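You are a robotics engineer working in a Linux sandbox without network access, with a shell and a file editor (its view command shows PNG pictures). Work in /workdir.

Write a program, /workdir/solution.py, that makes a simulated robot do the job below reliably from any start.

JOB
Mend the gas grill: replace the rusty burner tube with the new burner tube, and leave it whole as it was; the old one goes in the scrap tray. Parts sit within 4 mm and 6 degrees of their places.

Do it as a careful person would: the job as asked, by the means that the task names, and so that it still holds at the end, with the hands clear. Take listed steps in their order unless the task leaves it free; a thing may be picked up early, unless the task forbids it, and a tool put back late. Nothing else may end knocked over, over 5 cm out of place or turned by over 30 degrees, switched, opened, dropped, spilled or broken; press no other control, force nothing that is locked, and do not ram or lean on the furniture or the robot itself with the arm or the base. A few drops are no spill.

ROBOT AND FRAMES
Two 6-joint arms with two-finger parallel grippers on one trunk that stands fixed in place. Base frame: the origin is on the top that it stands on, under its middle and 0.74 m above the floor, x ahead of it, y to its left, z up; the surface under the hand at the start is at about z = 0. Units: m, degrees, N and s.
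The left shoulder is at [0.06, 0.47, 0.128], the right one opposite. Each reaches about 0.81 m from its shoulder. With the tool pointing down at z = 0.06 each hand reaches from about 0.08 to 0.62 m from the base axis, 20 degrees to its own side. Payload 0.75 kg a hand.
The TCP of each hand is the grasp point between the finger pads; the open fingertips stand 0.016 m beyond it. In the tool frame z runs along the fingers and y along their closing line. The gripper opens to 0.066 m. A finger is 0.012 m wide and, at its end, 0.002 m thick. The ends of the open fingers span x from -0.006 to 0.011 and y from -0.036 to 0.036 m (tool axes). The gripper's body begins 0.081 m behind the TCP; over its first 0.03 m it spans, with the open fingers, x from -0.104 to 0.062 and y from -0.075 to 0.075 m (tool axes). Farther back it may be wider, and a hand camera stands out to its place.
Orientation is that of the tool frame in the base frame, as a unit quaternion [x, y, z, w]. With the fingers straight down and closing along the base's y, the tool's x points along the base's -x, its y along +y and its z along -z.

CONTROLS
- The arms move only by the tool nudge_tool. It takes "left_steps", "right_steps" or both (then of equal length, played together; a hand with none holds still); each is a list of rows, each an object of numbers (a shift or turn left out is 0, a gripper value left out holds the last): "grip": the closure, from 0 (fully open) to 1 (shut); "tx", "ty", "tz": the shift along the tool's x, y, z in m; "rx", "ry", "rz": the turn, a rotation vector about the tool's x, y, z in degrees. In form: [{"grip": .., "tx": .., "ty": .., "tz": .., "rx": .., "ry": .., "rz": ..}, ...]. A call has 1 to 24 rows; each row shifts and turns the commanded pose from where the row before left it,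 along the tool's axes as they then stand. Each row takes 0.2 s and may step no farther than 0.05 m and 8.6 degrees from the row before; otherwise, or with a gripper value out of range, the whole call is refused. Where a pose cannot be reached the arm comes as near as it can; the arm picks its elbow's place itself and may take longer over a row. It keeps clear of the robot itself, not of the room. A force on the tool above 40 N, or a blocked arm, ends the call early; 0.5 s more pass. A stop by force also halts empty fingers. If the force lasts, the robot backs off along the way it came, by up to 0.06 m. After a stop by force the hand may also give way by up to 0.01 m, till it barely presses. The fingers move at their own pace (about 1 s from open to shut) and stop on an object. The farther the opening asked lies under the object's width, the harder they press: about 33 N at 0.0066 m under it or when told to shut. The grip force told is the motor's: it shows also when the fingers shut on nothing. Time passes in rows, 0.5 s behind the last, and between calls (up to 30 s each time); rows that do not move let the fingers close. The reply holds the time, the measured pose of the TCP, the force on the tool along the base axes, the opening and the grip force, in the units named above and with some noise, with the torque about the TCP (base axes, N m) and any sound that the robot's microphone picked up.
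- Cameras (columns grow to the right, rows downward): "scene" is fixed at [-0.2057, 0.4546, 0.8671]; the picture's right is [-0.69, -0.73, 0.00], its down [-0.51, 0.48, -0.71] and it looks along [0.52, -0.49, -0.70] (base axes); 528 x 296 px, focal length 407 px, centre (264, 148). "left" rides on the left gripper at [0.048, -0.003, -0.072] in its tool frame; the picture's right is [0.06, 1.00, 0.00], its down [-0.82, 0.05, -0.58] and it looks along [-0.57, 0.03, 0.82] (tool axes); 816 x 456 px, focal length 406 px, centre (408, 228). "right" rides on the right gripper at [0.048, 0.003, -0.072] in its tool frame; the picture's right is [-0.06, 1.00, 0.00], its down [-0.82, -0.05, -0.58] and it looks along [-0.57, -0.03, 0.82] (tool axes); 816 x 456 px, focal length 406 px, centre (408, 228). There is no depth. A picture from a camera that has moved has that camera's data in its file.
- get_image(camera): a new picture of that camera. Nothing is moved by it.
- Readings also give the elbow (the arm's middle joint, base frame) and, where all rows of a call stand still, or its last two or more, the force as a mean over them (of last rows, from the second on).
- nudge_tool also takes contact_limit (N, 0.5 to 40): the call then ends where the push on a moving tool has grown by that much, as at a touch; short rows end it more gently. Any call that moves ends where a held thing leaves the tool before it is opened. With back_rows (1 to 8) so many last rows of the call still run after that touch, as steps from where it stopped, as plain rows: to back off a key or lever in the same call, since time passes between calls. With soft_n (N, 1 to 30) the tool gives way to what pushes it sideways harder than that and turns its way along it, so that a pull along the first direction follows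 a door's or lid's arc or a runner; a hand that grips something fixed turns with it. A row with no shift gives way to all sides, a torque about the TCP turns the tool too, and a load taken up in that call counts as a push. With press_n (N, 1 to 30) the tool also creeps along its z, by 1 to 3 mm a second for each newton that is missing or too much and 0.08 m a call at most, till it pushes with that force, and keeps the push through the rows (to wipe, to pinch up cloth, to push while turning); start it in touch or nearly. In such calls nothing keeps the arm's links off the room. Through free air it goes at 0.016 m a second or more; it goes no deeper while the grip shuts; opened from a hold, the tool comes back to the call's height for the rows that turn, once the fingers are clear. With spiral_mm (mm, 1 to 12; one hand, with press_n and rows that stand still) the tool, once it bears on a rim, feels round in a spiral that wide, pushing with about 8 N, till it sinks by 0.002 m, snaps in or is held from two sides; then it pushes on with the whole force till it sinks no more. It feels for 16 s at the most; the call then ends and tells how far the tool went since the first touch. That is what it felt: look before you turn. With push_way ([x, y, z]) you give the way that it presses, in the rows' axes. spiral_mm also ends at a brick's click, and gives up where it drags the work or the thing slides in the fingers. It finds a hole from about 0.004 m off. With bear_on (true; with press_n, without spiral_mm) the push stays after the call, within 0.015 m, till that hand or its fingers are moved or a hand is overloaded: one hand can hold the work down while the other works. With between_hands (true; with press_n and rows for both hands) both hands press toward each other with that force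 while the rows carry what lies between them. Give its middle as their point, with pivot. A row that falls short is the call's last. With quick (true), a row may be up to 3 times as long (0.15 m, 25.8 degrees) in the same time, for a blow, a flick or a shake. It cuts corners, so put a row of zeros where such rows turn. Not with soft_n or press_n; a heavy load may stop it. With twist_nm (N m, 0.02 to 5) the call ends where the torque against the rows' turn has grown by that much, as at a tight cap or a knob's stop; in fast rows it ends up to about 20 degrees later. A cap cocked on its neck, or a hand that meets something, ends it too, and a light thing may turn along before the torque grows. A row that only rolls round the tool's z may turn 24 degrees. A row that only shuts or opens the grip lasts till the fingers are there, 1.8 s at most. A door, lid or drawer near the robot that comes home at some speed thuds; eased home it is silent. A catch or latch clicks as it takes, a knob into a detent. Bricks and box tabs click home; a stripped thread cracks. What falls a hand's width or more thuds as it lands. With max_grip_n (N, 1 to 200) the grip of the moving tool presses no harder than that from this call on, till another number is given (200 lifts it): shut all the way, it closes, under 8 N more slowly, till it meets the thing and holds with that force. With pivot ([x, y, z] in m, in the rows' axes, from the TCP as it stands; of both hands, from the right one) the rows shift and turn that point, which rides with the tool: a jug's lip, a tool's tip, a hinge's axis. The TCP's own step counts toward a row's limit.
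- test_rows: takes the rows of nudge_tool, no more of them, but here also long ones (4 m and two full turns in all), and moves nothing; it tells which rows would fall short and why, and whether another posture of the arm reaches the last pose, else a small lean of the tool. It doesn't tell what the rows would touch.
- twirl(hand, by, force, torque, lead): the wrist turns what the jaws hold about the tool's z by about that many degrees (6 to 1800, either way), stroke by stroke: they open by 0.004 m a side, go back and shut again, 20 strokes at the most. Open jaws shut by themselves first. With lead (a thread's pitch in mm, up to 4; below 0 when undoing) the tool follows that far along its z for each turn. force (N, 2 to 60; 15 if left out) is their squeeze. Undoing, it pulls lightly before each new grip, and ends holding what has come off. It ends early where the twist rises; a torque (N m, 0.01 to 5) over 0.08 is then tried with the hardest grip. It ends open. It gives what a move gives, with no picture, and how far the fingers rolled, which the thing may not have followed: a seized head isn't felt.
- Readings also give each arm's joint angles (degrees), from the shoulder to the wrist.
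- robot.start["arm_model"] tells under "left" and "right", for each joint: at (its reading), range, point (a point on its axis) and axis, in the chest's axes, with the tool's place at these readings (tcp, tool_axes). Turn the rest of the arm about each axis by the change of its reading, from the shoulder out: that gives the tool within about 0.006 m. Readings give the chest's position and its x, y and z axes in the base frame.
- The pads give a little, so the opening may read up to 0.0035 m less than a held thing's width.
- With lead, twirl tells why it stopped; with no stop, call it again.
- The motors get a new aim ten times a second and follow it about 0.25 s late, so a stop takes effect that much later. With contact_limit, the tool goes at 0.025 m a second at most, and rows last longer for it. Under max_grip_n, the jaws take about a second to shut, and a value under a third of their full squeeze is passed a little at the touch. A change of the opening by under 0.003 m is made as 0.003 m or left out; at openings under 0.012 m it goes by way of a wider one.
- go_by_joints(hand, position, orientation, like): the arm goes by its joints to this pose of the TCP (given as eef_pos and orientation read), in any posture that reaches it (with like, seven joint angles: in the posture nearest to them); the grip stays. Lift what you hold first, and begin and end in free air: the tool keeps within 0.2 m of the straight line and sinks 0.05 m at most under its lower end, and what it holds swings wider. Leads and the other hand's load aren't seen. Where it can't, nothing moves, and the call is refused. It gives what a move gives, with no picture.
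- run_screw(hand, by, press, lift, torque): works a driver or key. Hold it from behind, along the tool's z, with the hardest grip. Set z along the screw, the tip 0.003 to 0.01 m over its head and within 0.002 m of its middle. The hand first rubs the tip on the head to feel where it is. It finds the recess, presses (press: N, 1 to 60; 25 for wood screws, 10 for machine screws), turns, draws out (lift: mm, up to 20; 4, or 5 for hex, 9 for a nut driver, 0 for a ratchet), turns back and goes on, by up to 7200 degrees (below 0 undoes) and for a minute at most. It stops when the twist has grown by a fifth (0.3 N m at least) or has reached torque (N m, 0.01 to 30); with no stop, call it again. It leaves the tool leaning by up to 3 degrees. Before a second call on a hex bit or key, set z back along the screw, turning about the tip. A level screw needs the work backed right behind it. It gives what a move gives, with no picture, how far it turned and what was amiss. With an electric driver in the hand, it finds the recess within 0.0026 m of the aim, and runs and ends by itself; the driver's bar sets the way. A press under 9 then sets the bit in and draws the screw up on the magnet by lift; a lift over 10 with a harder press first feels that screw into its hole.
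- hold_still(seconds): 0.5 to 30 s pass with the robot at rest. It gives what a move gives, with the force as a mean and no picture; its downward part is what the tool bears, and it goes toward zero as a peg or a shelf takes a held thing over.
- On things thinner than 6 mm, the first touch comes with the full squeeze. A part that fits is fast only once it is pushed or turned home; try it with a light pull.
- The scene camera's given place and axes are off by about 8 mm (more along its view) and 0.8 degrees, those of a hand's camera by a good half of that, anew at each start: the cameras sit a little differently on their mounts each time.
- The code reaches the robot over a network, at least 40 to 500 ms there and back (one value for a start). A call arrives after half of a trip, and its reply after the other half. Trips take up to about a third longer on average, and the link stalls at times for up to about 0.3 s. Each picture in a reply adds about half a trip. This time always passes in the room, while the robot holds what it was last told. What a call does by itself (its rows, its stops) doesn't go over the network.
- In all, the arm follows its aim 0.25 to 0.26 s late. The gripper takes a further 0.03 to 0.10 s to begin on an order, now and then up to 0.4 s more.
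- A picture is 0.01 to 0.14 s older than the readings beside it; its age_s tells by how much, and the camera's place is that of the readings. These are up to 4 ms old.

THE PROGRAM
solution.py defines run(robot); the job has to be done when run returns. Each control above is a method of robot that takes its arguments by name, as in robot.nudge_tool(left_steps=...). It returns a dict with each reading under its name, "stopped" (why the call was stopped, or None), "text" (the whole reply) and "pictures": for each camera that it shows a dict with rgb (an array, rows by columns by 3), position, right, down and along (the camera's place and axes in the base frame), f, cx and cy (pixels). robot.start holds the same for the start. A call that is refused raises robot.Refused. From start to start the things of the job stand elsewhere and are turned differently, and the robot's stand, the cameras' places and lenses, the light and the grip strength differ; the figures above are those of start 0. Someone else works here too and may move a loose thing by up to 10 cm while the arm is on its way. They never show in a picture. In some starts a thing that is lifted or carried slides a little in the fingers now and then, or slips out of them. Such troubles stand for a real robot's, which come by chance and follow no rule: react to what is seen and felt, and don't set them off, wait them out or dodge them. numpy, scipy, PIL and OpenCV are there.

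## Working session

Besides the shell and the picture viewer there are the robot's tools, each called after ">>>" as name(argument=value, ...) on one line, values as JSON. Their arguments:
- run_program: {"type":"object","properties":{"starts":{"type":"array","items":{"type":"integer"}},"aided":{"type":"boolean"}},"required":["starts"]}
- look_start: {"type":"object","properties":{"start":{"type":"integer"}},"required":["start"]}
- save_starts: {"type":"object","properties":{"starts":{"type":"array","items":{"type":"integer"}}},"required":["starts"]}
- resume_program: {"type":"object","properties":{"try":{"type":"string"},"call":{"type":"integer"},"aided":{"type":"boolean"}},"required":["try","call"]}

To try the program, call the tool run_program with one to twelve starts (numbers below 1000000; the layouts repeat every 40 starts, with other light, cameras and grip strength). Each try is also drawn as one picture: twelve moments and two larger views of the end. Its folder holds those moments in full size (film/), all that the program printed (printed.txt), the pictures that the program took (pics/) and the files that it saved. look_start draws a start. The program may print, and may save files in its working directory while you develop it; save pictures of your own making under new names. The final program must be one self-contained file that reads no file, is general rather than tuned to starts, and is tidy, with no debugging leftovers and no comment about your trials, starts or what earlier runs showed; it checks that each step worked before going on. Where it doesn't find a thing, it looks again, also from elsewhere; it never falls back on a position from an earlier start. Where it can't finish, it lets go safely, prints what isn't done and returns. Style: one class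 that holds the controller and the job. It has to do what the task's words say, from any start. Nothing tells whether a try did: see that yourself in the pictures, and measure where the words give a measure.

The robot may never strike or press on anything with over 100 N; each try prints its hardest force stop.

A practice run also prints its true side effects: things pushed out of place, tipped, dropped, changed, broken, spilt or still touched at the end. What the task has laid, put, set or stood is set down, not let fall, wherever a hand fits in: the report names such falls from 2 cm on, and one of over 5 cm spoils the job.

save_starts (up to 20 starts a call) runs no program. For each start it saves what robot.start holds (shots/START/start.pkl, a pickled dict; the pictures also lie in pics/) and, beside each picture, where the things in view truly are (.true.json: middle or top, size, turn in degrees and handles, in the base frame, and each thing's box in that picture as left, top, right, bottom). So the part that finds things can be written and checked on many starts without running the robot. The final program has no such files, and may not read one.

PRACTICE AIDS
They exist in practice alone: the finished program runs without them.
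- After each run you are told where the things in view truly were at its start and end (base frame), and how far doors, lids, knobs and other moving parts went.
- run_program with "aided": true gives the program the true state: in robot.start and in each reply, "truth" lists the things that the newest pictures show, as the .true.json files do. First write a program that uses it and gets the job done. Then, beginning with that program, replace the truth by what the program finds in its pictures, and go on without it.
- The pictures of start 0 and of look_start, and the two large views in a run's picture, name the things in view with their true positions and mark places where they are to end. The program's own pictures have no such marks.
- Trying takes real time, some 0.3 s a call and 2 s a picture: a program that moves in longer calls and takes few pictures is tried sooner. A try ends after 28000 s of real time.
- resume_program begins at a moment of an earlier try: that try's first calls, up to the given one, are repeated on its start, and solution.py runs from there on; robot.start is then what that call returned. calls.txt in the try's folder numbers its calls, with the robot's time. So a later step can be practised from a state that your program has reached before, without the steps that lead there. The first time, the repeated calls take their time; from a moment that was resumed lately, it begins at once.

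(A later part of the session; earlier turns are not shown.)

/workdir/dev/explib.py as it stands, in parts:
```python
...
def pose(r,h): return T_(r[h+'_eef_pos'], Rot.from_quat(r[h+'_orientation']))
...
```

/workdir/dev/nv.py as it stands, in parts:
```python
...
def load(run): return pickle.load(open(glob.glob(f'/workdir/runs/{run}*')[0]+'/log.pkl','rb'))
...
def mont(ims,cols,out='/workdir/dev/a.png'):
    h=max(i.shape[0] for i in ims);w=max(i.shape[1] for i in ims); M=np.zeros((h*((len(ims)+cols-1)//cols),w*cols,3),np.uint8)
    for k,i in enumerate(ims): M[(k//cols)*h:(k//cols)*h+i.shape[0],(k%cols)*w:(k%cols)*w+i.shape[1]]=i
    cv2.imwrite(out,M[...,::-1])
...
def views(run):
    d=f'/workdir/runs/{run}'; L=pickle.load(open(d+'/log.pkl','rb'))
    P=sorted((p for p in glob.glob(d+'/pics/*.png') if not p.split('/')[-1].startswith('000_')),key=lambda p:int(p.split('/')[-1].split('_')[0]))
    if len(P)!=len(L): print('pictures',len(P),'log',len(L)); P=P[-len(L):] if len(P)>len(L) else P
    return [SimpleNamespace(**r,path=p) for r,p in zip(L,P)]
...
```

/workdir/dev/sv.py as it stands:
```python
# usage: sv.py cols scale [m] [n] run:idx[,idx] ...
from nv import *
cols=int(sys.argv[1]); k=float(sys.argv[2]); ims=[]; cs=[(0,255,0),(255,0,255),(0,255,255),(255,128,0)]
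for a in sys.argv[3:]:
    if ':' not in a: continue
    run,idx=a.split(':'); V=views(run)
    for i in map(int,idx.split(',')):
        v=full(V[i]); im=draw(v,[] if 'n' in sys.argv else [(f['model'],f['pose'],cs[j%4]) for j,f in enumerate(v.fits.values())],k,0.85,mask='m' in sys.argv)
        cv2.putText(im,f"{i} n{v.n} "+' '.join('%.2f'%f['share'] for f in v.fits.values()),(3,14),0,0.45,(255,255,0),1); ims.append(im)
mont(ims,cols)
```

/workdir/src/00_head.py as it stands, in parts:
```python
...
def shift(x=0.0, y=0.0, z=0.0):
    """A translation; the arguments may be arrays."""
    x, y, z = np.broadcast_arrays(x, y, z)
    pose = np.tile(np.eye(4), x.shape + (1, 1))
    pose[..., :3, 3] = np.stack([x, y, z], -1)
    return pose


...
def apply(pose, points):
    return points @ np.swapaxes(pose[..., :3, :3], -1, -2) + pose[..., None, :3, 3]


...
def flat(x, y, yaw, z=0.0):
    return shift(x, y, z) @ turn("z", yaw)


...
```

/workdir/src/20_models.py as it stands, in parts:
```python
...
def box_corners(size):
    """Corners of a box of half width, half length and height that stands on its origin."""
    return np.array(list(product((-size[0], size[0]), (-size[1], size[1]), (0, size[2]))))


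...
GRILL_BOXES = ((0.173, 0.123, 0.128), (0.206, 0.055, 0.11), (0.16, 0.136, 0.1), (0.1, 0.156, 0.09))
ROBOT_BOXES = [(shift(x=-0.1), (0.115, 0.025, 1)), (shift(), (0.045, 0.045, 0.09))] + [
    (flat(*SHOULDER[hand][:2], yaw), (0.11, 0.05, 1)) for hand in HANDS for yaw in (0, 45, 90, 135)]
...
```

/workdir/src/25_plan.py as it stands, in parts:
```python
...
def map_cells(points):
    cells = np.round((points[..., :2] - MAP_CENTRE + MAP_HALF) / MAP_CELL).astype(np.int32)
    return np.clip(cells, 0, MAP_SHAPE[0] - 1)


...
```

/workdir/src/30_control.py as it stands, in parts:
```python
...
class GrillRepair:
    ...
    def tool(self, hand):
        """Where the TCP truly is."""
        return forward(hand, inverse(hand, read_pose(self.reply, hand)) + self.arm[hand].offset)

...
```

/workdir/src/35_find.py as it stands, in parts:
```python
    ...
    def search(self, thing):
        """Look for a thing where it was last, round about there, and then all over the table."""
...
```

View /workdir/dev/a.png

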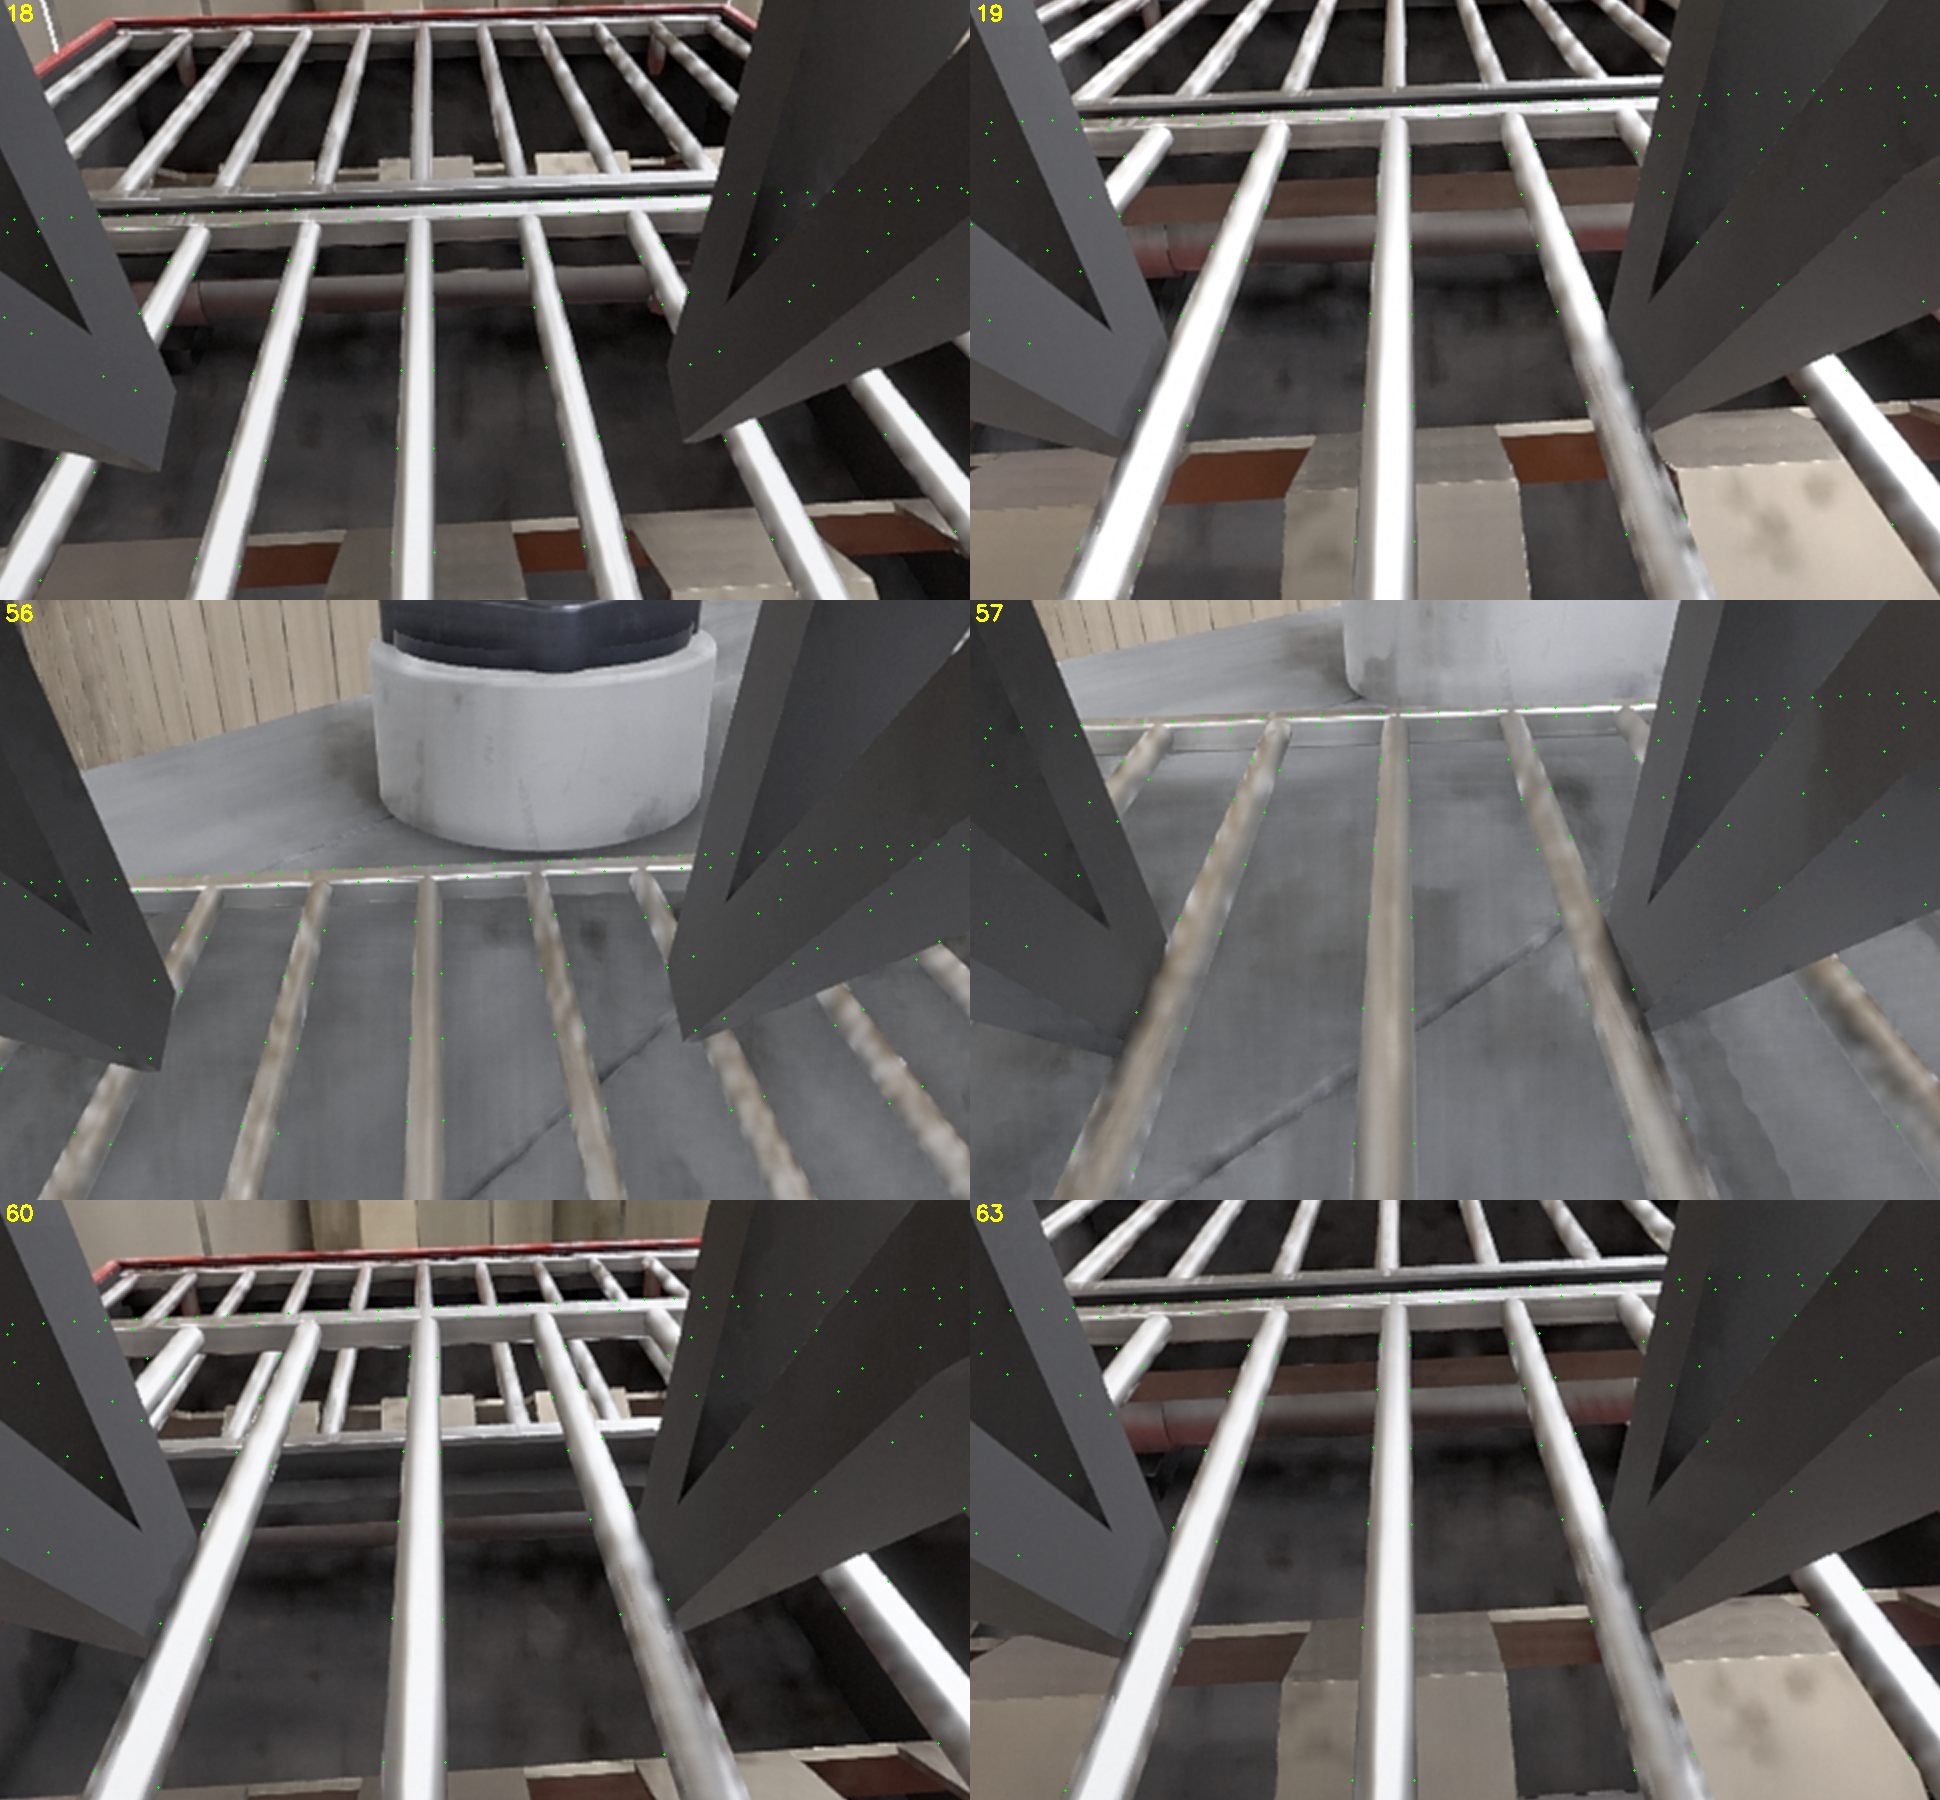

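```bash
cd /workdir/runs; cat > /workdir/dev/w.sh <<'E'
# w.sh run from to
awk -v a=$2 -v b=$3 '{ if (match($0,/^\[[0-9]+/)) n=substr($0,2,RLENGTH-1)+0; else if ($1=="!") n=$2+0; if (n>=a && n<=b) print }' /workdir/runs/$1/log.txt | grep -v "lies_at .* False" | sed 's/; the commanded pose.*//; s/  */ /g' | cut -c1-${4:-200}
E
w(){ echo "== $1"; bash /workdir/dev/w.sh 019_start$1 $2 $3; }; w 45 100 140; w 53 160 172; w 62 140 182; w 62 255 266
```

```text
== 45
[101 v25] settle 2 [ 1.1 -0.3 1.3] 0.22
[103 v25] settle 2 [-0.3 -0.2 -0.7] 0.27
[104 v25] grip True 0.95/135 op 0.0556
[105 v26] in hand 0.95/127 op 0.0556 slide [-0.6 -0.6 -0.6 -0.1 0.3 0. ] skew 0.0 at [-0.4 2.5 1.8 0.1 -0.1 -0.1] F [ 0. -0.9 -0.9] TRUE err [10. 5.8 1.8] yaw 1 tilt 0
[108 v27] in hand 0.96/128 op 0.0556 slide [ 0. -0.1 0.1 -0.1 -0.1 0. ] skew 0.0 at [-1.2 0.6 65.3 0.1 0.2 0.1] F [-1.5 2. -3.1] TRUE err [9.4 6. 1. ] yaw 1 tilt 0
[110 v27] settle 2 [ 0.2 0. -1.5] 0.14
 ! 111 nudge_tool None ["left hand out of reach, approached as far as the arm can: row 21 (row 21: the arm would meet the robot's body; short by 0.006 m and 1.0 degrees)"]
[112 v28] in hand 0.93/124 op 0.0556 slide [-0.1 0.1 -0.2 0.1 0.1 -0.1] skew 0.0 at (0.202 -0.003 0.146 yaw -132 tilt 1.0) F [-0.9 5. -3.2] TRUE err [12.5 1.4 0.6] yaw 1 tilt 1
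 ! 114 nudge_tool None ["left hand out of reach, approached as far as the arm can: row 1 (row 1: the arm would meet the robot's body; short by 0.014 m and 4.0 degrees)"]
[115 v29] in hand 0.92/123 op 0.0556 slide [ 0. 0. -0. 0. -0. 0.] skew 0.0 at (0.202 -0.003 0.146 yaw -132 tilt 1.0) F [-0.3 3.9 -4.1] TRUE err [12.6 1.1 0.7] yaw 1 tilt 1
 ! 117 nudge_tool None ["left hand out of reach, approached as far as the arm can: row 3 (row 3: the arm would meet the robot's body; short by 0.009 m and 1.0 degrees)"]
[117 v29] touch miss [ 7.4 6.4 145.9] F [ 0.1 1.8 -2.4]
[117 v29] PLAN heat shield table -> table left 122.5 (+90 p0 r0 y-0) (0.120 0.200 0.000 yaw -165 tilt 0.0)
 ! 118 nudge_tool None ["left hand out of reach, approached as far as the arm can: row 2 (row 2: the arm would meet the robot's body; short by 0.013 m and 1.0 degrees)"]
[119 v30] in hand 0.93/123 op 0.0556 slide [ 0. -0. 0. -0. 0. 0.] skew 0.0 at (0.201 -0.001 0.136 yaw -132 tilt 1.1) F [ 0.6 -4.6 -1.5] TRUE err [12.9 1. 0.2] yaw 1 tilt 1
 ! 121 nudge_tool None ["left hand out of reach, approached as far as the arm can: row 1 (row 1: the arm would meet the robot's body; short by 0.044 m and 7.0 degrees)"]
[122 v31] in hand 0.92/123 op 0.0556 slide [-0. -0. 0. -0. -0. -0.] skew 0.0 at (0.201 -0.001 0.137 yaw -132 tilt 1.1) F [ 1.8 -2.8 -1. ] TRUE err [12.8 1.2 0.5] yaw 1 tilt 1
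 ! 124 nudge_tool None ["left hand out of reach, approached as far as the arm can: row 1 (row 1: the arm would meet the robot's body; short by 0.006 m and 1.0 degrees)"]
[124 v31] touch miss [ 81.5 -200.7 139.7] F [ 1.3 -2.6 -1.4]
[124 v31] PLAN heat shield table -> table left 12.8 (+90 p0 r0 y-0) (0.330 0.455 0.000 yaw -90 tilt 0.0)
[127 v32] in hand 0.93/128 0.92/63 op 0.0556 slide [ 0.1 -0.3 -7. -0.8 0. -0.1] skew 0.0 at (0.327 0.453 0.138 yaw -90 tilt 2.1) F [ 2.8 -1.1 -0.8] TRUE err [1. 2.5 0.7] yaw 1 tilt 2
 ! 129 nudge_tool stopped in row 22 (left hand): the force on the tool passed its limit at 41 N (the readings are from after the stop)
[130 v33] in hand 0.93/128 op 0.0556 slide [-0. 0.1 -0.1 0.1 -0. -0. ] skew 0.0 at (0.339 0.454 0.027 yaw -93 tilt 2.1) F [-1.7 1.2 6.1] TRUE err [1.4 3.1 1.2] yaw 1 tilt 2
 ! 132 nudge_tool stopped in row 7 (left hand): the force on the tool passed its limit at 50 N (the readings are from after the stop)
[132 v33] touch miss [11. -1.3 29.5] F [-0.3 -0.5 2.4]
[133 v33] PLAN heat shield table -> table left 33.7 (+90 p0 r0 y-0) (0.240 0.005 0.000 yaw -135 tilt 0.0)
[136 v34] in hand 0.91/126 op 0.0556 slide [ 0. -0.1 0.1 -0. -0.1 0. ] skew 0.0 at (0.242 0.007 0.136 yaw -135 tilt 2.0) F [-1.2 4.1 -2.3] TRUE err [12.2 2.4 0.7] yaw 1 tilt 2
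 ! 138 nudge_tool stopped in row 10 (left hand): the held thing left the tool
[139 v34] touch miss [-0.1 -0.3 -2.4] F [-1.3 2.8 -0.6]
== 53
[160 v39] recognise rusty tube True 0.97/138 (0.193 -0.069 -0.000 yaw 150 tilt 0.3) [ 0.1 -1.2 -3.3 0.1 0.2 -0.3] TRUE err [ 1.5 6. -0.1] yaw 0 tilt 0
[165 v40] settle 2 [0. 0.3 0.9] 0.44
[166 v40] settle 1 [ 0.2 -0.1 -0.8] 0.33
[167 v40] grip True 0.95/166 op 0.0208
[168 v41] in hand 0.93/161 op 0.0208 slide [-0.2 0.1 0.6 -0.1 0. -0.1] skew 0.0 at (0.195 -0.070 -0.001 yaw 150 tilt 0.1) F [-0.2 0.3 3.9] TRUE err [ 2.5 5.8 -0.6] yaw 0 tilt 0
 ! 170 nudge_tool stopped in row 11 (right hand): the held thing left the tool
[171 v41] touch miss [-0. -0.1 0.3] F [ 0. -1.3 0.2]
== 62
[142 v34] in hand 0.69/37 0.51/16 op 0.0208 slide [ -9.8 -4.9 6.3 -28.4 48. -10. ] skew 51.8 at [-13. -10.1 102.2 -28.9 47.9 -10.1] F [ 1.1 0.5 -1.9] TRUE err [-6.9 -0.9 12.6] yaw -28 tilt 8
[144 v34] settle 2 [ 1.4 -1.4 -0.4] 0.16
[147 v35] in hand 0.60/33 op 0.0208 slide [-0.2 -0.5 0.2 0.1 0.2 0. ] skew 52.0 at (0.329 -0.424 0.194 yaw -102 tilt 52.1) F [ 0.8 0.3 -1.5] TRUE err [-9.7 -1.8 12.4] yaw -19 tilt 3
[147 v35] tray_stays False 0.60/33 0.00/0 0.00
[147 v35] PLAN rusty tube table -> table right 5.0 (+90 p18 r0 y0) (0.450 -0.280 0.000 yaw 60 tilt 0.0)
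[151 v36] in hand 0.63/33 op 0.0208 slide [-0.2 -0.3 0.1 0.1 0.4 0. ] skew 52.2 at (0.455 -0.291 0.187 yaw 48 tilt 53.0) F [-3. -0.5 -1.9] TRUE err [-4.9 -2. 12.9] yaw -19 tilt 3
[154 v37] in hand 0.62/32 op 0.0205 slide [-0.1 -0.1 0.1 0.1 0.3 0. ] skew 52.5 at (0.451 -0.290 0.063 yaw 47 tilt 52.6) F [ 0.5 0.1 -0.2] TRUE err [-5.1 -1.2 13.2] yaw -20 tilt 3
[156 v37] touch miss [ 0.8 0.9 14.7] F [-4.4 -4. 23.6]
[157 v37] touch miss [ 0.1 -0.1 0.4] F [ 0.1 -1.1 2.2]
[161 v38] recognise rusty tube True 0.85/87 (0.448 -0.276 0.002 yaw 66 tilt 1.6) [ 0.4 4.1 -9.3 -0.4 2.5 6.1] TRUE err [-8.4 -0.9 2.4] yaw -1 tilt 0
[165 v39] recognise scrap tray True 0.96/65 (0.338 -0.435 0.004 yaw 90 tilt 0.3) [ 0. 2.5 1.1 -0.1 -1.3 -0. ] TRUE err [-11.8 0.3 3.6] yaw -0 tilt 0
[165 v39] PLAN rusty tube tray -> tray right 2.0 (-90 p0 r0 y0) (0.338 -0.435 0.008 yaw 90 tilt 0.3)
[169 v40] recognise rusty tube True 0.94/162 (0.448 -0.275 0.002 yaw 67 tilt 0.9) [ 0.9 0.2 -0.7 1.2 -1.8 0.5] TRUE err [-8.1 -0.6 1.7] yaw -0 tilt 0
[174 v41] settle 2 [ 0.3 -0.2 -1.2] 0.32
[175 v41] settle 1 [0.1 0.1 0.9] 0.25
[176 v41] grip True 0.96/188 op 0.0208
[177 v42] in hand 0.94/175 op 0.0208 slide [ 0.5 -0.5 0.6 -0.1 0. 0.3] skew 0.0 at (0.449 -0.276 0.000 yaw 66 tilt 0.4) F [0.6 0.1 4.6] TRUE err [-6.7 -1.3 0.3] yaw -1 tilt 0
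 ! 179 nudge_tool stopped in row 13 (right hand): the held thing left the tool
[180 v42] touch miss [-0.1 -0.1 -0.1] F [0.3 0.3 0. ]
== 62
[256 v59] recognise new tube True 0.65/105 (0.430 -0.039 0.045 yaw -54 tilt 1.0) [-1.1 -0.5 -0.2 -0.4 0.5 0.1] TRUE err [-6.9 -1.2 0.4] yaw -0 tilt 0
[256 v59] lies_at new tube seat True [-0.9 1.1 -0.6 -0.2 0.3 -0.3]
[256 v59] PLAN heat shield seat -> seat right 2.8 (+90 p21 r0 y-1) (0.426 -0.043 0.076 yaw -54 tilt 0.1)
[260 v60] recognise heat shield True 0.81/72 (0.391 -0.578 0.000 yaw -106 tilt 0.3) [ 0.3 0.3 -0.6 0.2 -1. 0.1] TRUE err [-8.1 0.9 0.4] yaw 0 tilt 0
[263 v61] grip False 0.00/0 op 0.0660
[265 v61] touch miss [-0.9 0.2 1.2] F [ 1. -1.4 -1.8]
```

```bash
cd /workdir/dev; w(){ echo "== $1"; bash /workdir/dev/w.sh 019_start$1 $2 $3; }; w 62 126 141; grep PLAN ../runs/019_start45/log.txt | head -3;  w 45 140 180 | grep -v "in hand"; python sv.py 3 0.75 019_start62:33,34,35 019_start45:28,32,33
```

```text
== 62
[126 v31] recognise rusty tube True 0.88/143 (0.428 -0.040 0.047 yaw -54 tilt 0.7) [ 0.4 -1.8 0.8 -0.5 0.6 -0.2] TRUE err [-7.6 -1.3 1.8] yaw -1 tilt 0
[131 v32] settle 2 [ 0.4 -0.1 1.3] 0.14
[137 v32] settle 6 [ 0.5 -1.4 -0.8] 0.29
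[138 v32] grip True 0.88/163 op 0.0208
[139 v33] in hand 0.78/146 op 0.0208 slide [ 1.1 0.4 -0.7 0.3 0.2 -0.1] skew 0.0 at [ 1.3 -0.8 0.1 -0.1 0.7 -0.4] F [ 0.2 -0.5 -0.1] TRUE err [-7.3 -1.5 1.1] yaw 0 tilt 0
[57 v16] PLAN grate table -> table left 3.5 (-0 p16 r0 y0) (0.450 0.575 0.000 yaw 90 tilt 0.0)
[92 v23] PLAN heat shield table -> table left 4.1 (+90 p0 r0 y-0) (0.195 -0.010 0.000 yaw -135 tilt 0.0)
[117 v29] PLAN heat shield table -> table left 122.5 (+90 p0 r0 y-0) (0.120 0.200 0.000 yaw -165 tilt 0.0)
== 45
[143 v35] recognise heat shield True 0.99/129 (0.232 -0.011 0.000 yaw -135 tilt 0.1) [ 16.1 4.6 -87.7 -0.2 0.5 -0.2] TRUE err [11.7 2.2 0.5] yaw 1 tilt 0
[143 v35] lies_at heat shield table True 
[143 v35] PLAN rusty tube tray -> table left 16.6 (+90 p0 r-10 y8) (0.180 -0.085 0.000 yaw -120 tilt 0.0)
[143 v35] PLAN rusty tube table -> table left 17.0 (+90 p0 r-10 y8) (0.180 -0.085 0.000 yaw -120 tilt 0.0)
[147 v36] recognise rusty tube True 0.92/178 (0.437 0.123 0.047 yaw -46 tilt 0.2) [ 0.2 2. 0.8 -0.2 0.1 -0. ] TRUE err [9. 6.7 1.8] yaw 1 tilt 0
[152 v37] settle 2 [-0.2 0.6 -0. ] 0.31
[153 v37] settle 1 [ 0.1 0.5 -0.5] 0.25
[154 v37] grip True 0.90/172 op 0.0208
[160 v39] settle 2 [-1.4 1.8 -0.9] 0.29
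 ! 165 nudge_tool None ["left hand out of reach, approached as far as the arm can: row 4 (row 4: the arm would meet the robot's body; short by 0.005 m and 1.0 degrees)"]
 ! 168 nudge_tool None ["left hand out of reach, approached as far as the arm can: row 1 (row 1: the arm would meet the robot's body; short by 0.01 m and 1.0 degrees)"]
[168 v41] touch miss [ -2.8 4.3 165.6] F [-0.4 1.2 -0.3]
[168 v41] PLAN rusty tube table -> table left 114.9 (+90 p0 r-10 y8) (0.075 0.200 0.000 yaw -165 tilt 0.0)
 ! 169 nudge_tool None ["left hand out of reach, approached as far as the arm can: row 1 (row 1: the arm would meet the robot's body; short by 0.005 m and 1.0 degrees)"]
 ! 172 nudge_tool None ["left hand out of reach, approached as far as the arm can: row 3 (row 3: the arm would meet the robot's body; short by 0.016 m and 2.0 degrees)"]
 ! 175 nudge_tool None ["left hand out of reach, approached as far as the arm can: row 1 (row 1: the arm would meet the robot's body; short by 0.004 m and 1.0 degrees)"]
[175 v43] touch miss [ 67.5 -167.5 161.7] F [ 0.7 -3.9 -0.7]
[175 v43] PLAN rusty tube table -> table left 11.8 (+90 p0 r-10 y8) (0.555 0.440 0.000 yaw -105 tilt 0.0)
```

View /workdir/dev/a.png

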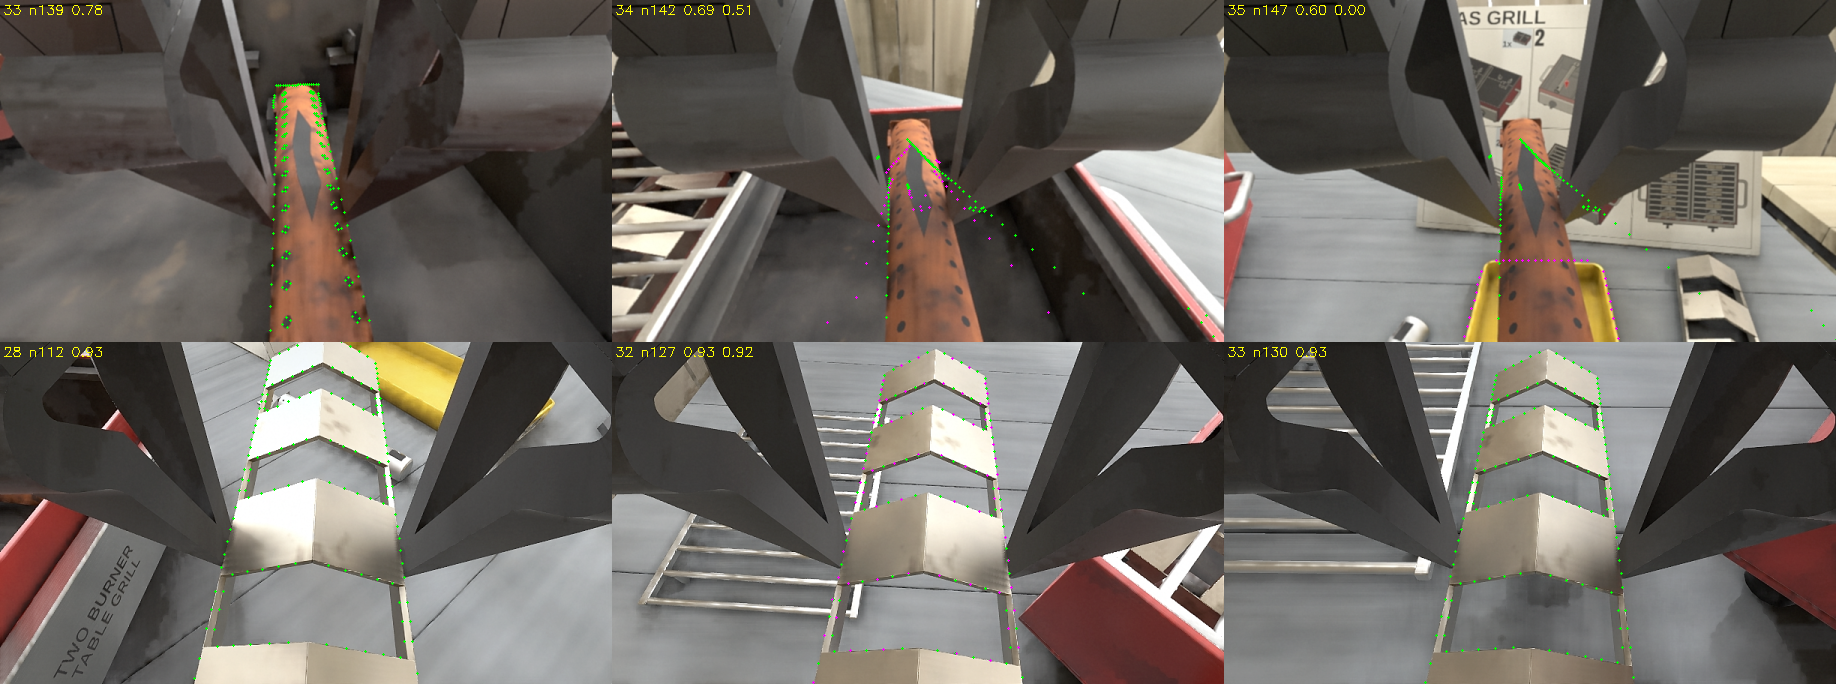

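```bash
cd /workdir/dev; python - <<'E'
from nv import *
import os
V=views('019_start45')
for i in (28,29,30,31,40,41,42,43): print(i,V[i].joints,V[i].tool[:3,3])
for d in sorted(glob.glob('/workdir/runs/01[89]_*')):
    try: S=pickle.load(open(d+'/state.pkl','rb'))
    except Exception as e: continue
    if 'arm' not in S: continue
    L=pickle.load(open(d+'/log.pkl','rb'))
    print(os.path.basename(d),S['arm']['left'].offset,S['arm']['right'].offset,'max waist %.1f %.1f'%(max(v['joints'][0] for v in L if v['cam']=='left'),min(v['joints'][0] for v in L if v['cam']=='right')))
E
w(){ echo "== $1"; bash /workdir/dev/w.sh 019_start$1 $2 $3; }; w 69 228 250; w 72 246 266; w 65 258 270; w 65 310 320
```

```text
28 [76.85 28.43 61.69 -6.63 90.81 37.18] [ 0.2  -0.    0.17]
29 [76.87 28.49 61.56 -6.64 90.86 37.18] [ 0.2  -0.    0.17]
30 [76.88 28.78 62.92 -6.64 90.08 36.64] [ 0.2  -0.    0.16]
31 [76.89 28.71 62.98 -6.64 90.06 36.64] [ 0.2  -0.    0.16]
40 [76.75 26.67 64.39  4.8  66.95 44.95] [ 0.19 -0.08  0.19]
41 [76.68 27.3  63.71  6.02 67.13 44.17] [ 0.18 -0.08  0.18]
42 [76.71 27.44 63.7   5.96 67.17 44.19] [ 0.18 -0.08  0.18]
43 [76.73  7.29 93.23  8.84 62.76 25.99] [0.14 0.02 0.18]
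018_start0 [ 0.21 -0.06  0.13 -0.53  2.77 -1.42] [ 0.24  0.2  -0.33  0.33  4.33  0.66] max waist 65.2 -75.3
018_start1 [-0.49 -0.11  0.39 -0.05  1.46  2.  ] [ 1.07 -0.26  0.29 -4.12 -0.25  1.79] max waist 66.0 -76.6
018_start10 [-1.    0.23 -0.22  0.65  0.45  1.18] [ 1.07 -0.29  0.35 -2.94 -0.87  4.31] max waist 76.3 -75.1
018_start13 [-0.17  0.12  0.08 -1.95  0.97  1.17] [ 0.21  0.95 -1.97 -2.07 -0.16 -0.97] max waist 73.8 -71.9
018_start18 [ 1.82  0.29  0.19 -4.42 -0.92 -1.95] [-0.46  0.23 -0.39  1.14  0.06 -0.1 ] max waist 65.8 -73.2
018_start2 [ 1.04 -0.09  0.22 -1.85 -1.79  1.04] [ 1.05  0.09 -0.17 -0.93  1.38 -1.43] max waist 72.2 -76.6
018_start21 [-0.77 -0.47  0.66  0.16  0.72 -3.35] [-1.33  0.05 -0.28  1.52 -1.38  1.67] max waist 76.5 -69.1
018_start29 [-0.14  0.35 -0.44  0.33  0.02  2.45] [-0.72 -0.11  0.15  1.64 -0.71  0.85] max waist 67.5 -70.2
018_start32 [ 1.82  0.48 -0.32 -5.17 -1.63 -1.47] [ 0.6   0.22 -0.69 -0.88 -0.61  1.18] max waist 71.3 -70.3
018_start34 [-0.1   0.55 -0.75  0.57  0.28  0.54] [-1.15  0.51  0.09  3.55 -0.4  -1.1 ] max waist 75.4 -73.9
018_start7 [-0.49 -0.32  0.27  0.65  1.18 -2.17] [ 0.37 -0.47  0.38 -0.94  1.79  1.35] max waist 73.5 -69.0
019_start40 [ 0.21 -0.12  0.19 -0.57  2.68 -1.21] [ 0.35  0.11 -0.22  0.16  4.32  0.74] max waist 66.7 -73.0
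019_start42 [ 0.84 -0.03  0.1  -2.02 -1.8   0.83] [ 0.96 -0.02 -0.02 -0.58  1.46 -1.82] max waist 72.5 -71.9
019_start45 [-3.11 -0.7   0.64  5.75 -1.29 -5.46] [ 1.5  -0.32 -0.31 -4.83 -1.89  1.44] max waist 76.9 -72.5
019_start49 [ 0.73 -0.07  0.21 -2.11 -0.61 -4.04] [-0.57  0.25 -0.07  0.95 -0.39  1.57] max waist 64.7 -72.1
019_start53 [-0.04  0.08  0.15 -2.    1.02  1.24] [ 0.14  0.57 -1.32 -2.08 -0.27 -1.08] max waist 75.2 -73.3
019_start57 [ 2.48 -0.04  0.49 -5.27 -0.07  0.13] [-1.91  0.55 -0.39  4.12  0.21 -1.55] max waist 72.3 -68.0
019_start58 [ 2.33  0.3   0.28 -4.48 -1.04 -1.41] [-0.65  0.24 -0.34  1.2  -0.06 -0.21] max waist 72.8 -73.2
019_start62 [ 0.02 -0.15 -0.02 -1.32  2.55  2.15] [-0.89  0.09 -0.17  2.59  2.31  2.28] max waist 65.4 -70.4
019_start65 [-1.38 -0.2   0.05  2.98 -0.6  -0.84] [ 0.8  -0.46  0.73 -1.87 -1.28 -0.96] max waist 76.3 -73.0
019_start69 [ 0.04  0.3  -0.41  0.29  0.06  2.45] [-0.74 -0.01  0.09  1.72 -0.76  0.89] max waist 66.3 -73.9
019_start72 [ 2.24  0.56 -0.53 -5.04 -1.45 -1.18] [ 0.49 -0.15 -0.07 -0.94 -0.8   1.16] max waist 71.3 -72.5
019_start74 [-0.53  0.53 -0.88  0.79  0.5   0.02] [-0.81  0.29  0.55  3.26 -0.69 -0.79] max waist 73.7 -72.9
== 69
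[228 v53] touch miss [-0.3 -0.5 0. ] F [-0.7 0.2 0.1]
[232 v54] recognise heat shield True 0.85/103 (0.344 -0.125 0.076 yaw -110 tilt 0.6) [ 0.3 -0.8 0.8 -0.3 -0.2 0. ] TRUE err [ 0.9 -0.3 0.9] yaw -0 tilt 0
[232 v54] lies_at heat shield seat True [ 0.2 -0.3 0.9 -0.4 0.1 -0.2]
[232 v54] PLAN grate seat -> seat right 1.6 (+180 p24 r0 y0) (0.342 -0.127 0.108 yaw -110 tilt 0.6)
[237 v55] recognise grate True 0.90/90 (0.072 -0.190 -0.001 yaw 14 tilt 0.4) [-0.2 0.3 0.3 0.1 -0.8 -0.1] TRUE err [ 1.5 -2.4 -0.7] yaw -1 tilt 0
[240 v56] grip False 0.05/5 op 0.0578
[242 v56] touch miss [-0.6 -0.5 1.4] F [ 0.3 1.3 -1.6]
[248 v57] recognise grate True 0.95/181 (0.014 -0.213 -0.001 yaw 14 tilt 0.4) [-62. -7.5 -0.5 -0. -0.4 -0. ] TRUE err [ 1.2 -0.8 -1.1] yaw 0 tilt 0
[248 v57] PLAN grate seat -> seat right 113.8 (+180 p24 r-5 y-22) (0.342 -0.127 0.108 yaw -110 tilt 0.6)
Traceback (most recent call last):
 File "solution.py", line 1662, in run
 try: x.mend(); end='DONE'
 ~~~~~~^^
 File "solution.py", line 1542, in mend
 self.bring(part, place)
 ~~~~~~~~~~^^^^^^^^^^^^^
 File "solution.py", line 1528, in bring
 raise Stuck(f"no arm can bring the {part.name} to the {place}")
<run_path>.Stuck: no arm can bring the grate to the seat

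FAIL Stuck('no arm can bring the grate to the seat') calls 250 views 58 t 466.7 real 483 cpu 44 | 240:nogrip gra
== 72
[246 v57] settle 3 [0.6 0. 2.1] 0.18
[248 v58] in hand 0.77/134 op 0.0209 slide [-0. 0.1 -0.1 0.2 -0. -0. ] skew 0.2 at [-0.1 0.8 30.4 0.4 -0.4 0.1] F [-0.5 -0.2 1.9] TRUE err [ 3.9 -0.1 0.7] yaw -0 tilt 1
[250 v58] settle 2 [ 0.4 -0.1 -0.9] 0.12
[251 v58] touch miss [ 1.6 -0.9 3. ] F [-2.7 4. 12.4]
[252 v59] in hand 0.71/123 op 0.0209 slide [ 0.1 -0. 0.2 -0.2 -0.4 0. ] skew 0.6 at [-0. 1.7 0. 0.3 -0.7 0. ] F [-2.7 4. 12.4] TRUE err [ 4.7 -0.6 0.3] yaw -0 tilt 1
[252 v59] seat True
[254 v59] touch miss [-0. -0.1 -0. ] F [-3.1 3.3 4.6]
[258 v60] recognise new tube False 0.52/78 
[261 v61] recognise new tube False 0.57/144 
[264 v62] recognise new tube True 0.61/159 (0.338 0.159 0.046 yaw -115 tilt 1.1) [-1.4 -1.1 0.5 -0.6 1.8 -0. ] TRUE err [4.2 0.7 0.8] yaw -0 tilt 0
[264 v62] lies_at new tube seat True [-1.4 0.6 0.6 -0.4 1.2 0. ]
[264 v62] PLAN heat shield seat -> seat left 3.6 (+90 p21 r0 y-13) (0.334 0.159 0.076 yaw -115 tilt 0.1)
== 65
[258 v58] touch miss [-0.2 -0.9 2.8] F [-0.5 -0.5 4.1]
[259 v59] in hand 0.68/128 op 0.0208 slide [-0.2 0.2 -0.2 -0.1 0.6 -0.1] skew 0.0 at [ 0.9 0.2 -0.1 0.1 0.2 -0.3] F [-0.5 -0.5 4.1] TRUE err [4.7 1.1 0.7] yaw -0 tilt 0
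[259 v59] seat True
[261 v59] touch miss [-0.2 0.4 0.6] F [-1.2 1.6 -1.6]
[265 v60] recognise new tube False 0.57/93 
[268 v61] recognise new tube True 0.62/175 (0.400 0.048 0.046 yaw -90 tilt 0.1) [ 0.1 -1. 0.4 -0.1 -0.3 -0. ] TRUE err [3.8 1. 1.1] yaw -0 tilt 0
[268 v61] lies_at new tube seat True [ 1. -0.7 0.3 0.1 -0. -0.4]
[268 v61] PLAN heat shield seat -> seat left 1.3 (+90 p21 r0 y-1) (0.396 0.048 0.076 yaw -90 tilt 0.1)
== 65
[310 v69] recognise heat shield True 0.79/85 (0.396 0.048 0.077 yaw -89 tilt 0.4) [ 0.2 -0.9 1.6 -0.5 -0.3 0.1] TRUE err [4.1 1. 2.2] yaw 1 tilt 0
[310 v69] lies_at heat shield seat True [ 0.5 0.2 1.1 -0.4 -0.1 0.4]
[310 v69] PLAN grate seat -> seat left 3.1 (-0 p16 r0 y0) (0.393 0.050 0.108 yaw -90 tilt 0.7)
[314 v70] recognise grate True 0.76/105 (0.435 0.575 -0.001 yaw 104 tilt 0.8) [ 1.3 -0.2 -1.9 -0.5 -0.2 -0.3] TRUE err [-0.1 2.2 -0.7] yaw 0 tilt 0
[317 v71] grip False 0.54/61 op 0.0576
[319 v71] touch miss [-0.2 0.1 -0.5] F [2.4 0.3 0.6]
```

```bash
cd /workdir/dev; w(){ echo "== $1"; bash /workdir/dev/w.sh 019_start$1 $2 $3; }; w 49 196 240 | grep -v settle; w 40 140 160 | grep -v settle; w 62 266 272; cat > bm3.py <<'E'
from nv import *
import re
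ims=[]
def px(P): return np.c_[(0.8-P[:,1])*300,(0.85-P[:,0])*300].astype(np.int32)
def box(im,T,size,col,th=1): cv2.polylines(im,[cv2.convexHull(px(apply(T,box_corners(size))))],True,col,th)
for run in sys.argv[1:]:
    S=pickle.load(open(f'/workdir/runs/{run}/state.pkl','rb'))
    u,v=np.meshgrid(np.arange(480),np.arange(310)); c=map_cells(np.dstack([0.85-v/300,0.8-u/300]))
    im=np.where(S['bare'][c[...,1],c[...,0]][...,None],255,170).repeat(3,-1).astype(np.uint8)
    for T,size in ROBOT_BOXES+[(S['grill'],b) for b in GRILL_BOXES]+[(S['tray'],(0.06,0.14,0)),(S['new'],(0.014,0.11,0))]: box(im,T,size,(0,0,0))
    box(im,shift(0.37,0),(0.44,0.7,0),(0,0,255))
    for l in open(f'/workdir/runs/{run}/log.txt'):
        m=re.search(r'PLAN (\w+).*-> table.*\((\S+) (\S+) \S+ yaw (\S+)',l)
        if m: box(im,flat(*map(float,m.groups()[1:])),{'grate':(0.08,0.114,0),'heat':(0.028,0.113,0)}.get(m[1],(0.014,0.11,0)),(255,0,0))
    cv2.putText(im,run,(3,14),0,0.45,(0,0,0),1); ims.append(im)
mont(ims,4)
E
python bm3.py $(cd ../runs; ls -d 019_*)
```

```text
== 49
[196 v48] touch miss [0.9 0. 8.5] F [-4.2 -8.7 5.4]
[197 v49] in hand 0.88/154 op 0.0207 slide [ 0.1 -0.2 0.1 -0.1 -0.4 -0.2] skew 3.4 at [ 0.5 1.1 4.5 0.3 -3. -0.6] F [-4.2 -8.7 5.4] TRUE err [-0.6 0.2 0.7] yaw 1 tilt 3
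[200 v50] in hand 0.89/155 op 0.0207 slide [ 0. 0. -0. 0. -0.1 -0. ] skew 3.5 at [ 1. 2.4 34.9 0.8 -3.2 -0.5] F [ 0.2 0.3 -2.5] TRUE err [-0.3 0.8 0.1] yaw -0 tilt 3
[206 v50] touch miss [1.7 0.6 7.4] F [-1.8 -3.5 15.2]
[207 v51] in hand 0.89/155 op 0.0207 slide [ 0. 0. 0. 0.2 -0. 0. ] skew 3.6 at [ 0.2 -0. 4.4 0.4 -3.2 -0.6] F [-1.8 -3.5 15.2] TRUE err [0.2 0.5 0.6] yaw 1 tilt 3
[209 v51] touch miss [1. 1. 9.2] F [-4.2 -9. 10.2]
[210 v52] in hand 0.89/154 op 0.0207 slide [ 0. -0.2 -0.1 -0.8 -0.2 -0. ] skew 3.7 at [ 0. 1.1 5.2 -0.3 -2.9 -0.7] F [-4.2 -9. 10.2] TRUE err [-0.5 -0.3 0.4] yaw 0 tilt 3
[213 v53] in hand 0.88/152 op 0.0207 slide [-0.1 0. 0. -0. 0.3 0. ] skew 3.4 at [-1.2 0.4 33.5 -0.7 -2.6 -0.7] F [ 0.9 0.5 -3. ] TRUE err [-0.2 0.8 -0.3] yaw 1 tilt 3
[218 v53] touch miss [-0.1 0.9 7. ] F [-0.9 -2.8 14.1]
[219 v54] in hand 0.89/156 op 0.0207 slide [ 0.1 0.1 0. 0.2 -0.2 0.2] skew 3.6 at [ 1.9 0.1 4. 0.5 -3.3 0. ] F [-0.9 -2.8 14.1] TRUE err [-0.5 0.8 0.2] yaw 0 tilt 4
[221 v54] touch miss [ 0.9 -0.2 8.4] F [-4.9 -9.7 8. ]
[222 v55] in hand 0.89/155 op 0.0207 slide [-0. -0.1 -0.1 -0.3 -0. 0.2] skew 3.7 at [ 0.7 1. 4.1 0.1 -3.3 -0.6] F [-4.9 -9.7 8. ] TRUE err [-0.7 0. 0.4] yaw -0 tilt 3
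[225 v56] in hand 0.89/154 op 0.0207 slide [-0.1 0. -0. 0. 0.3 0. ] skew 3.4 at [ 1.8 0.7 32.4 0.1 -3.3 -0.6] F [ 0.8 0.5 -3. ] TRUE err [ 0.2 -0.1 -0.4] yaw -0 tilt 4
[228 v56] touch miss [ 0.6 -0.7 7.1] F [-1.9 -1.4 14.2]
[229 v57] in hand 0.89/155 op 0.0207 slide [ 0.1 -0. 0. 0.1 -0.2 -0. ] skew 3.6 at [-0.6 0.7 4. 0.4 -3.5 -0.3] F [-1.9 -1.4 14.2] TRUE err [-0.1 0.4 0.3] yaw -0 tilt 4
[231 v57] touch miss [ 0.7 -0.1 8.3] F [-5. -8.6 7. ]
[232 v58] in hand 0.90/156 op 0.0207 slide [-0. -0. -0.1 -0.5 -0.1 0.3] skew 3.7 at [ 1.1 0.8 4. -0.2 -3.3 -0.6] F [-5. -8.6 7. ] TRUE err [ 0.2 -0.3 0.2] yaw 1 tilt 3
[235 v59] in hand 0.89/154 op 0.0207 slide [-0.1 -0. 0. -0. 0.3 0. ] skew 3.4 at [ 1.2 0.5 34.4 -0.1 -2.9 -0.8] F [ 0.5 0.3 -3.7] TRUE err [0. 0.4 0.6] yaw 0 tilt 3
[235 v59] seat False
[237 v59] PLAN new tube table -> table right 2.8 (+90 p0 r10 y-0) (0.120 -0.205 0.000 yaw 30 tilt 0.0)
[240 v60] in hand 0.89/155 op 0.0207 slide [-0.5 0.2 -1.7 1.2 -0. -0.4] skew 3.4 at (0.122 -0.208 0.146 yaw 29 tilt 4.3) F [ 0.6 -1.6 -1.6] TRUE err [0.5 0.8 0.6] yaw 0 tilt 4
== 40
[141 v34] in hand 0.89/164 op 0.0208 slide [-0. -0. 0. 0. 0. -0.3] skew 0.0 at [ -0.6 -3.9 101.4 -1.1 3.5 -0.1] F [ 1. 3.2 -2.3] TRUE err [-10.5 -0.1 -0. ] yaw 0 tilt 4
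[146 v35] in hand 0.93/172 op 0.0208 slide [ 0.1 -0.3 -0.2 -0.1 -0.2 -0.2] skew 0.0 at (0.260 -0.343 0.143 yaw 82 tilt 1.2) F [-0.5 -1.5 -1. ] TRUE err [-12. -0.7 0.7] yaw 0 tilt 1
[146 v35] tray_stays True 0.93/172 0.96/19 0.00
[149 v36] in hand 0.93/172 op 0.0208 slide [-0. 0. 0. 0.1 -0.2 -0.1] skew 0.0 at (0.253 -0.337 0.017 yaw 82 tilt 0.8) F [0.3 0.8 0.5] TRUE err [-11.8 -0.2 0.1] yaw -1 tilt 1
[151 v36] touch miss [0.8 2.3 4.7] F [-5.6 -2.2 19.7]
[152 v36] touch miss [0.3 0.1 0.2] F [-0.8 -1.3 6.4]
[156 v37] recognise rusty tube True 0.95/135 (0.261 -0.332 0.003 yaw 82 tilt 1.1) [ 8.2 -1. 0.1 -1.6 -0.2 -0.4] TRUE err [-11.6 -0.1 -1.5] yaw 0 tilt 0
[159 v38] recognise scrap tray True 0.96/52 (0.257 -0.336 0.002 yaw 82 tilt 1.2) [ 6.7 2.2 5.7 -0.3 -2. -0.3] TRUE err [-13.5 -0.9 2.3] yaw 0 tilt 0
[159 v38] lies_at rusty tube tray True 
[159 v38] PLAN new tube seat -> seat right 3.9 (-90 p0 r5 y0) (0.274 0.037 0.045 yaw -136 tilt 0.8)
== 62
[270 v62] recognise heat shield True 0.87/172 (0.394 -0.665 0.000 yaw -106 tilt 0.7) [83.1 26.5 -0.5 -0.9 0.3 -0.6] TRUE err [-9. 2.7 0.4] yaw -0 tilt 0
[270 v62] PLAN heat shield seat -> seat right 7.7 (+90 p7 r0 y-12) (0.426 -0.043 0.076 yaw -54 tilt 0.1)
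```

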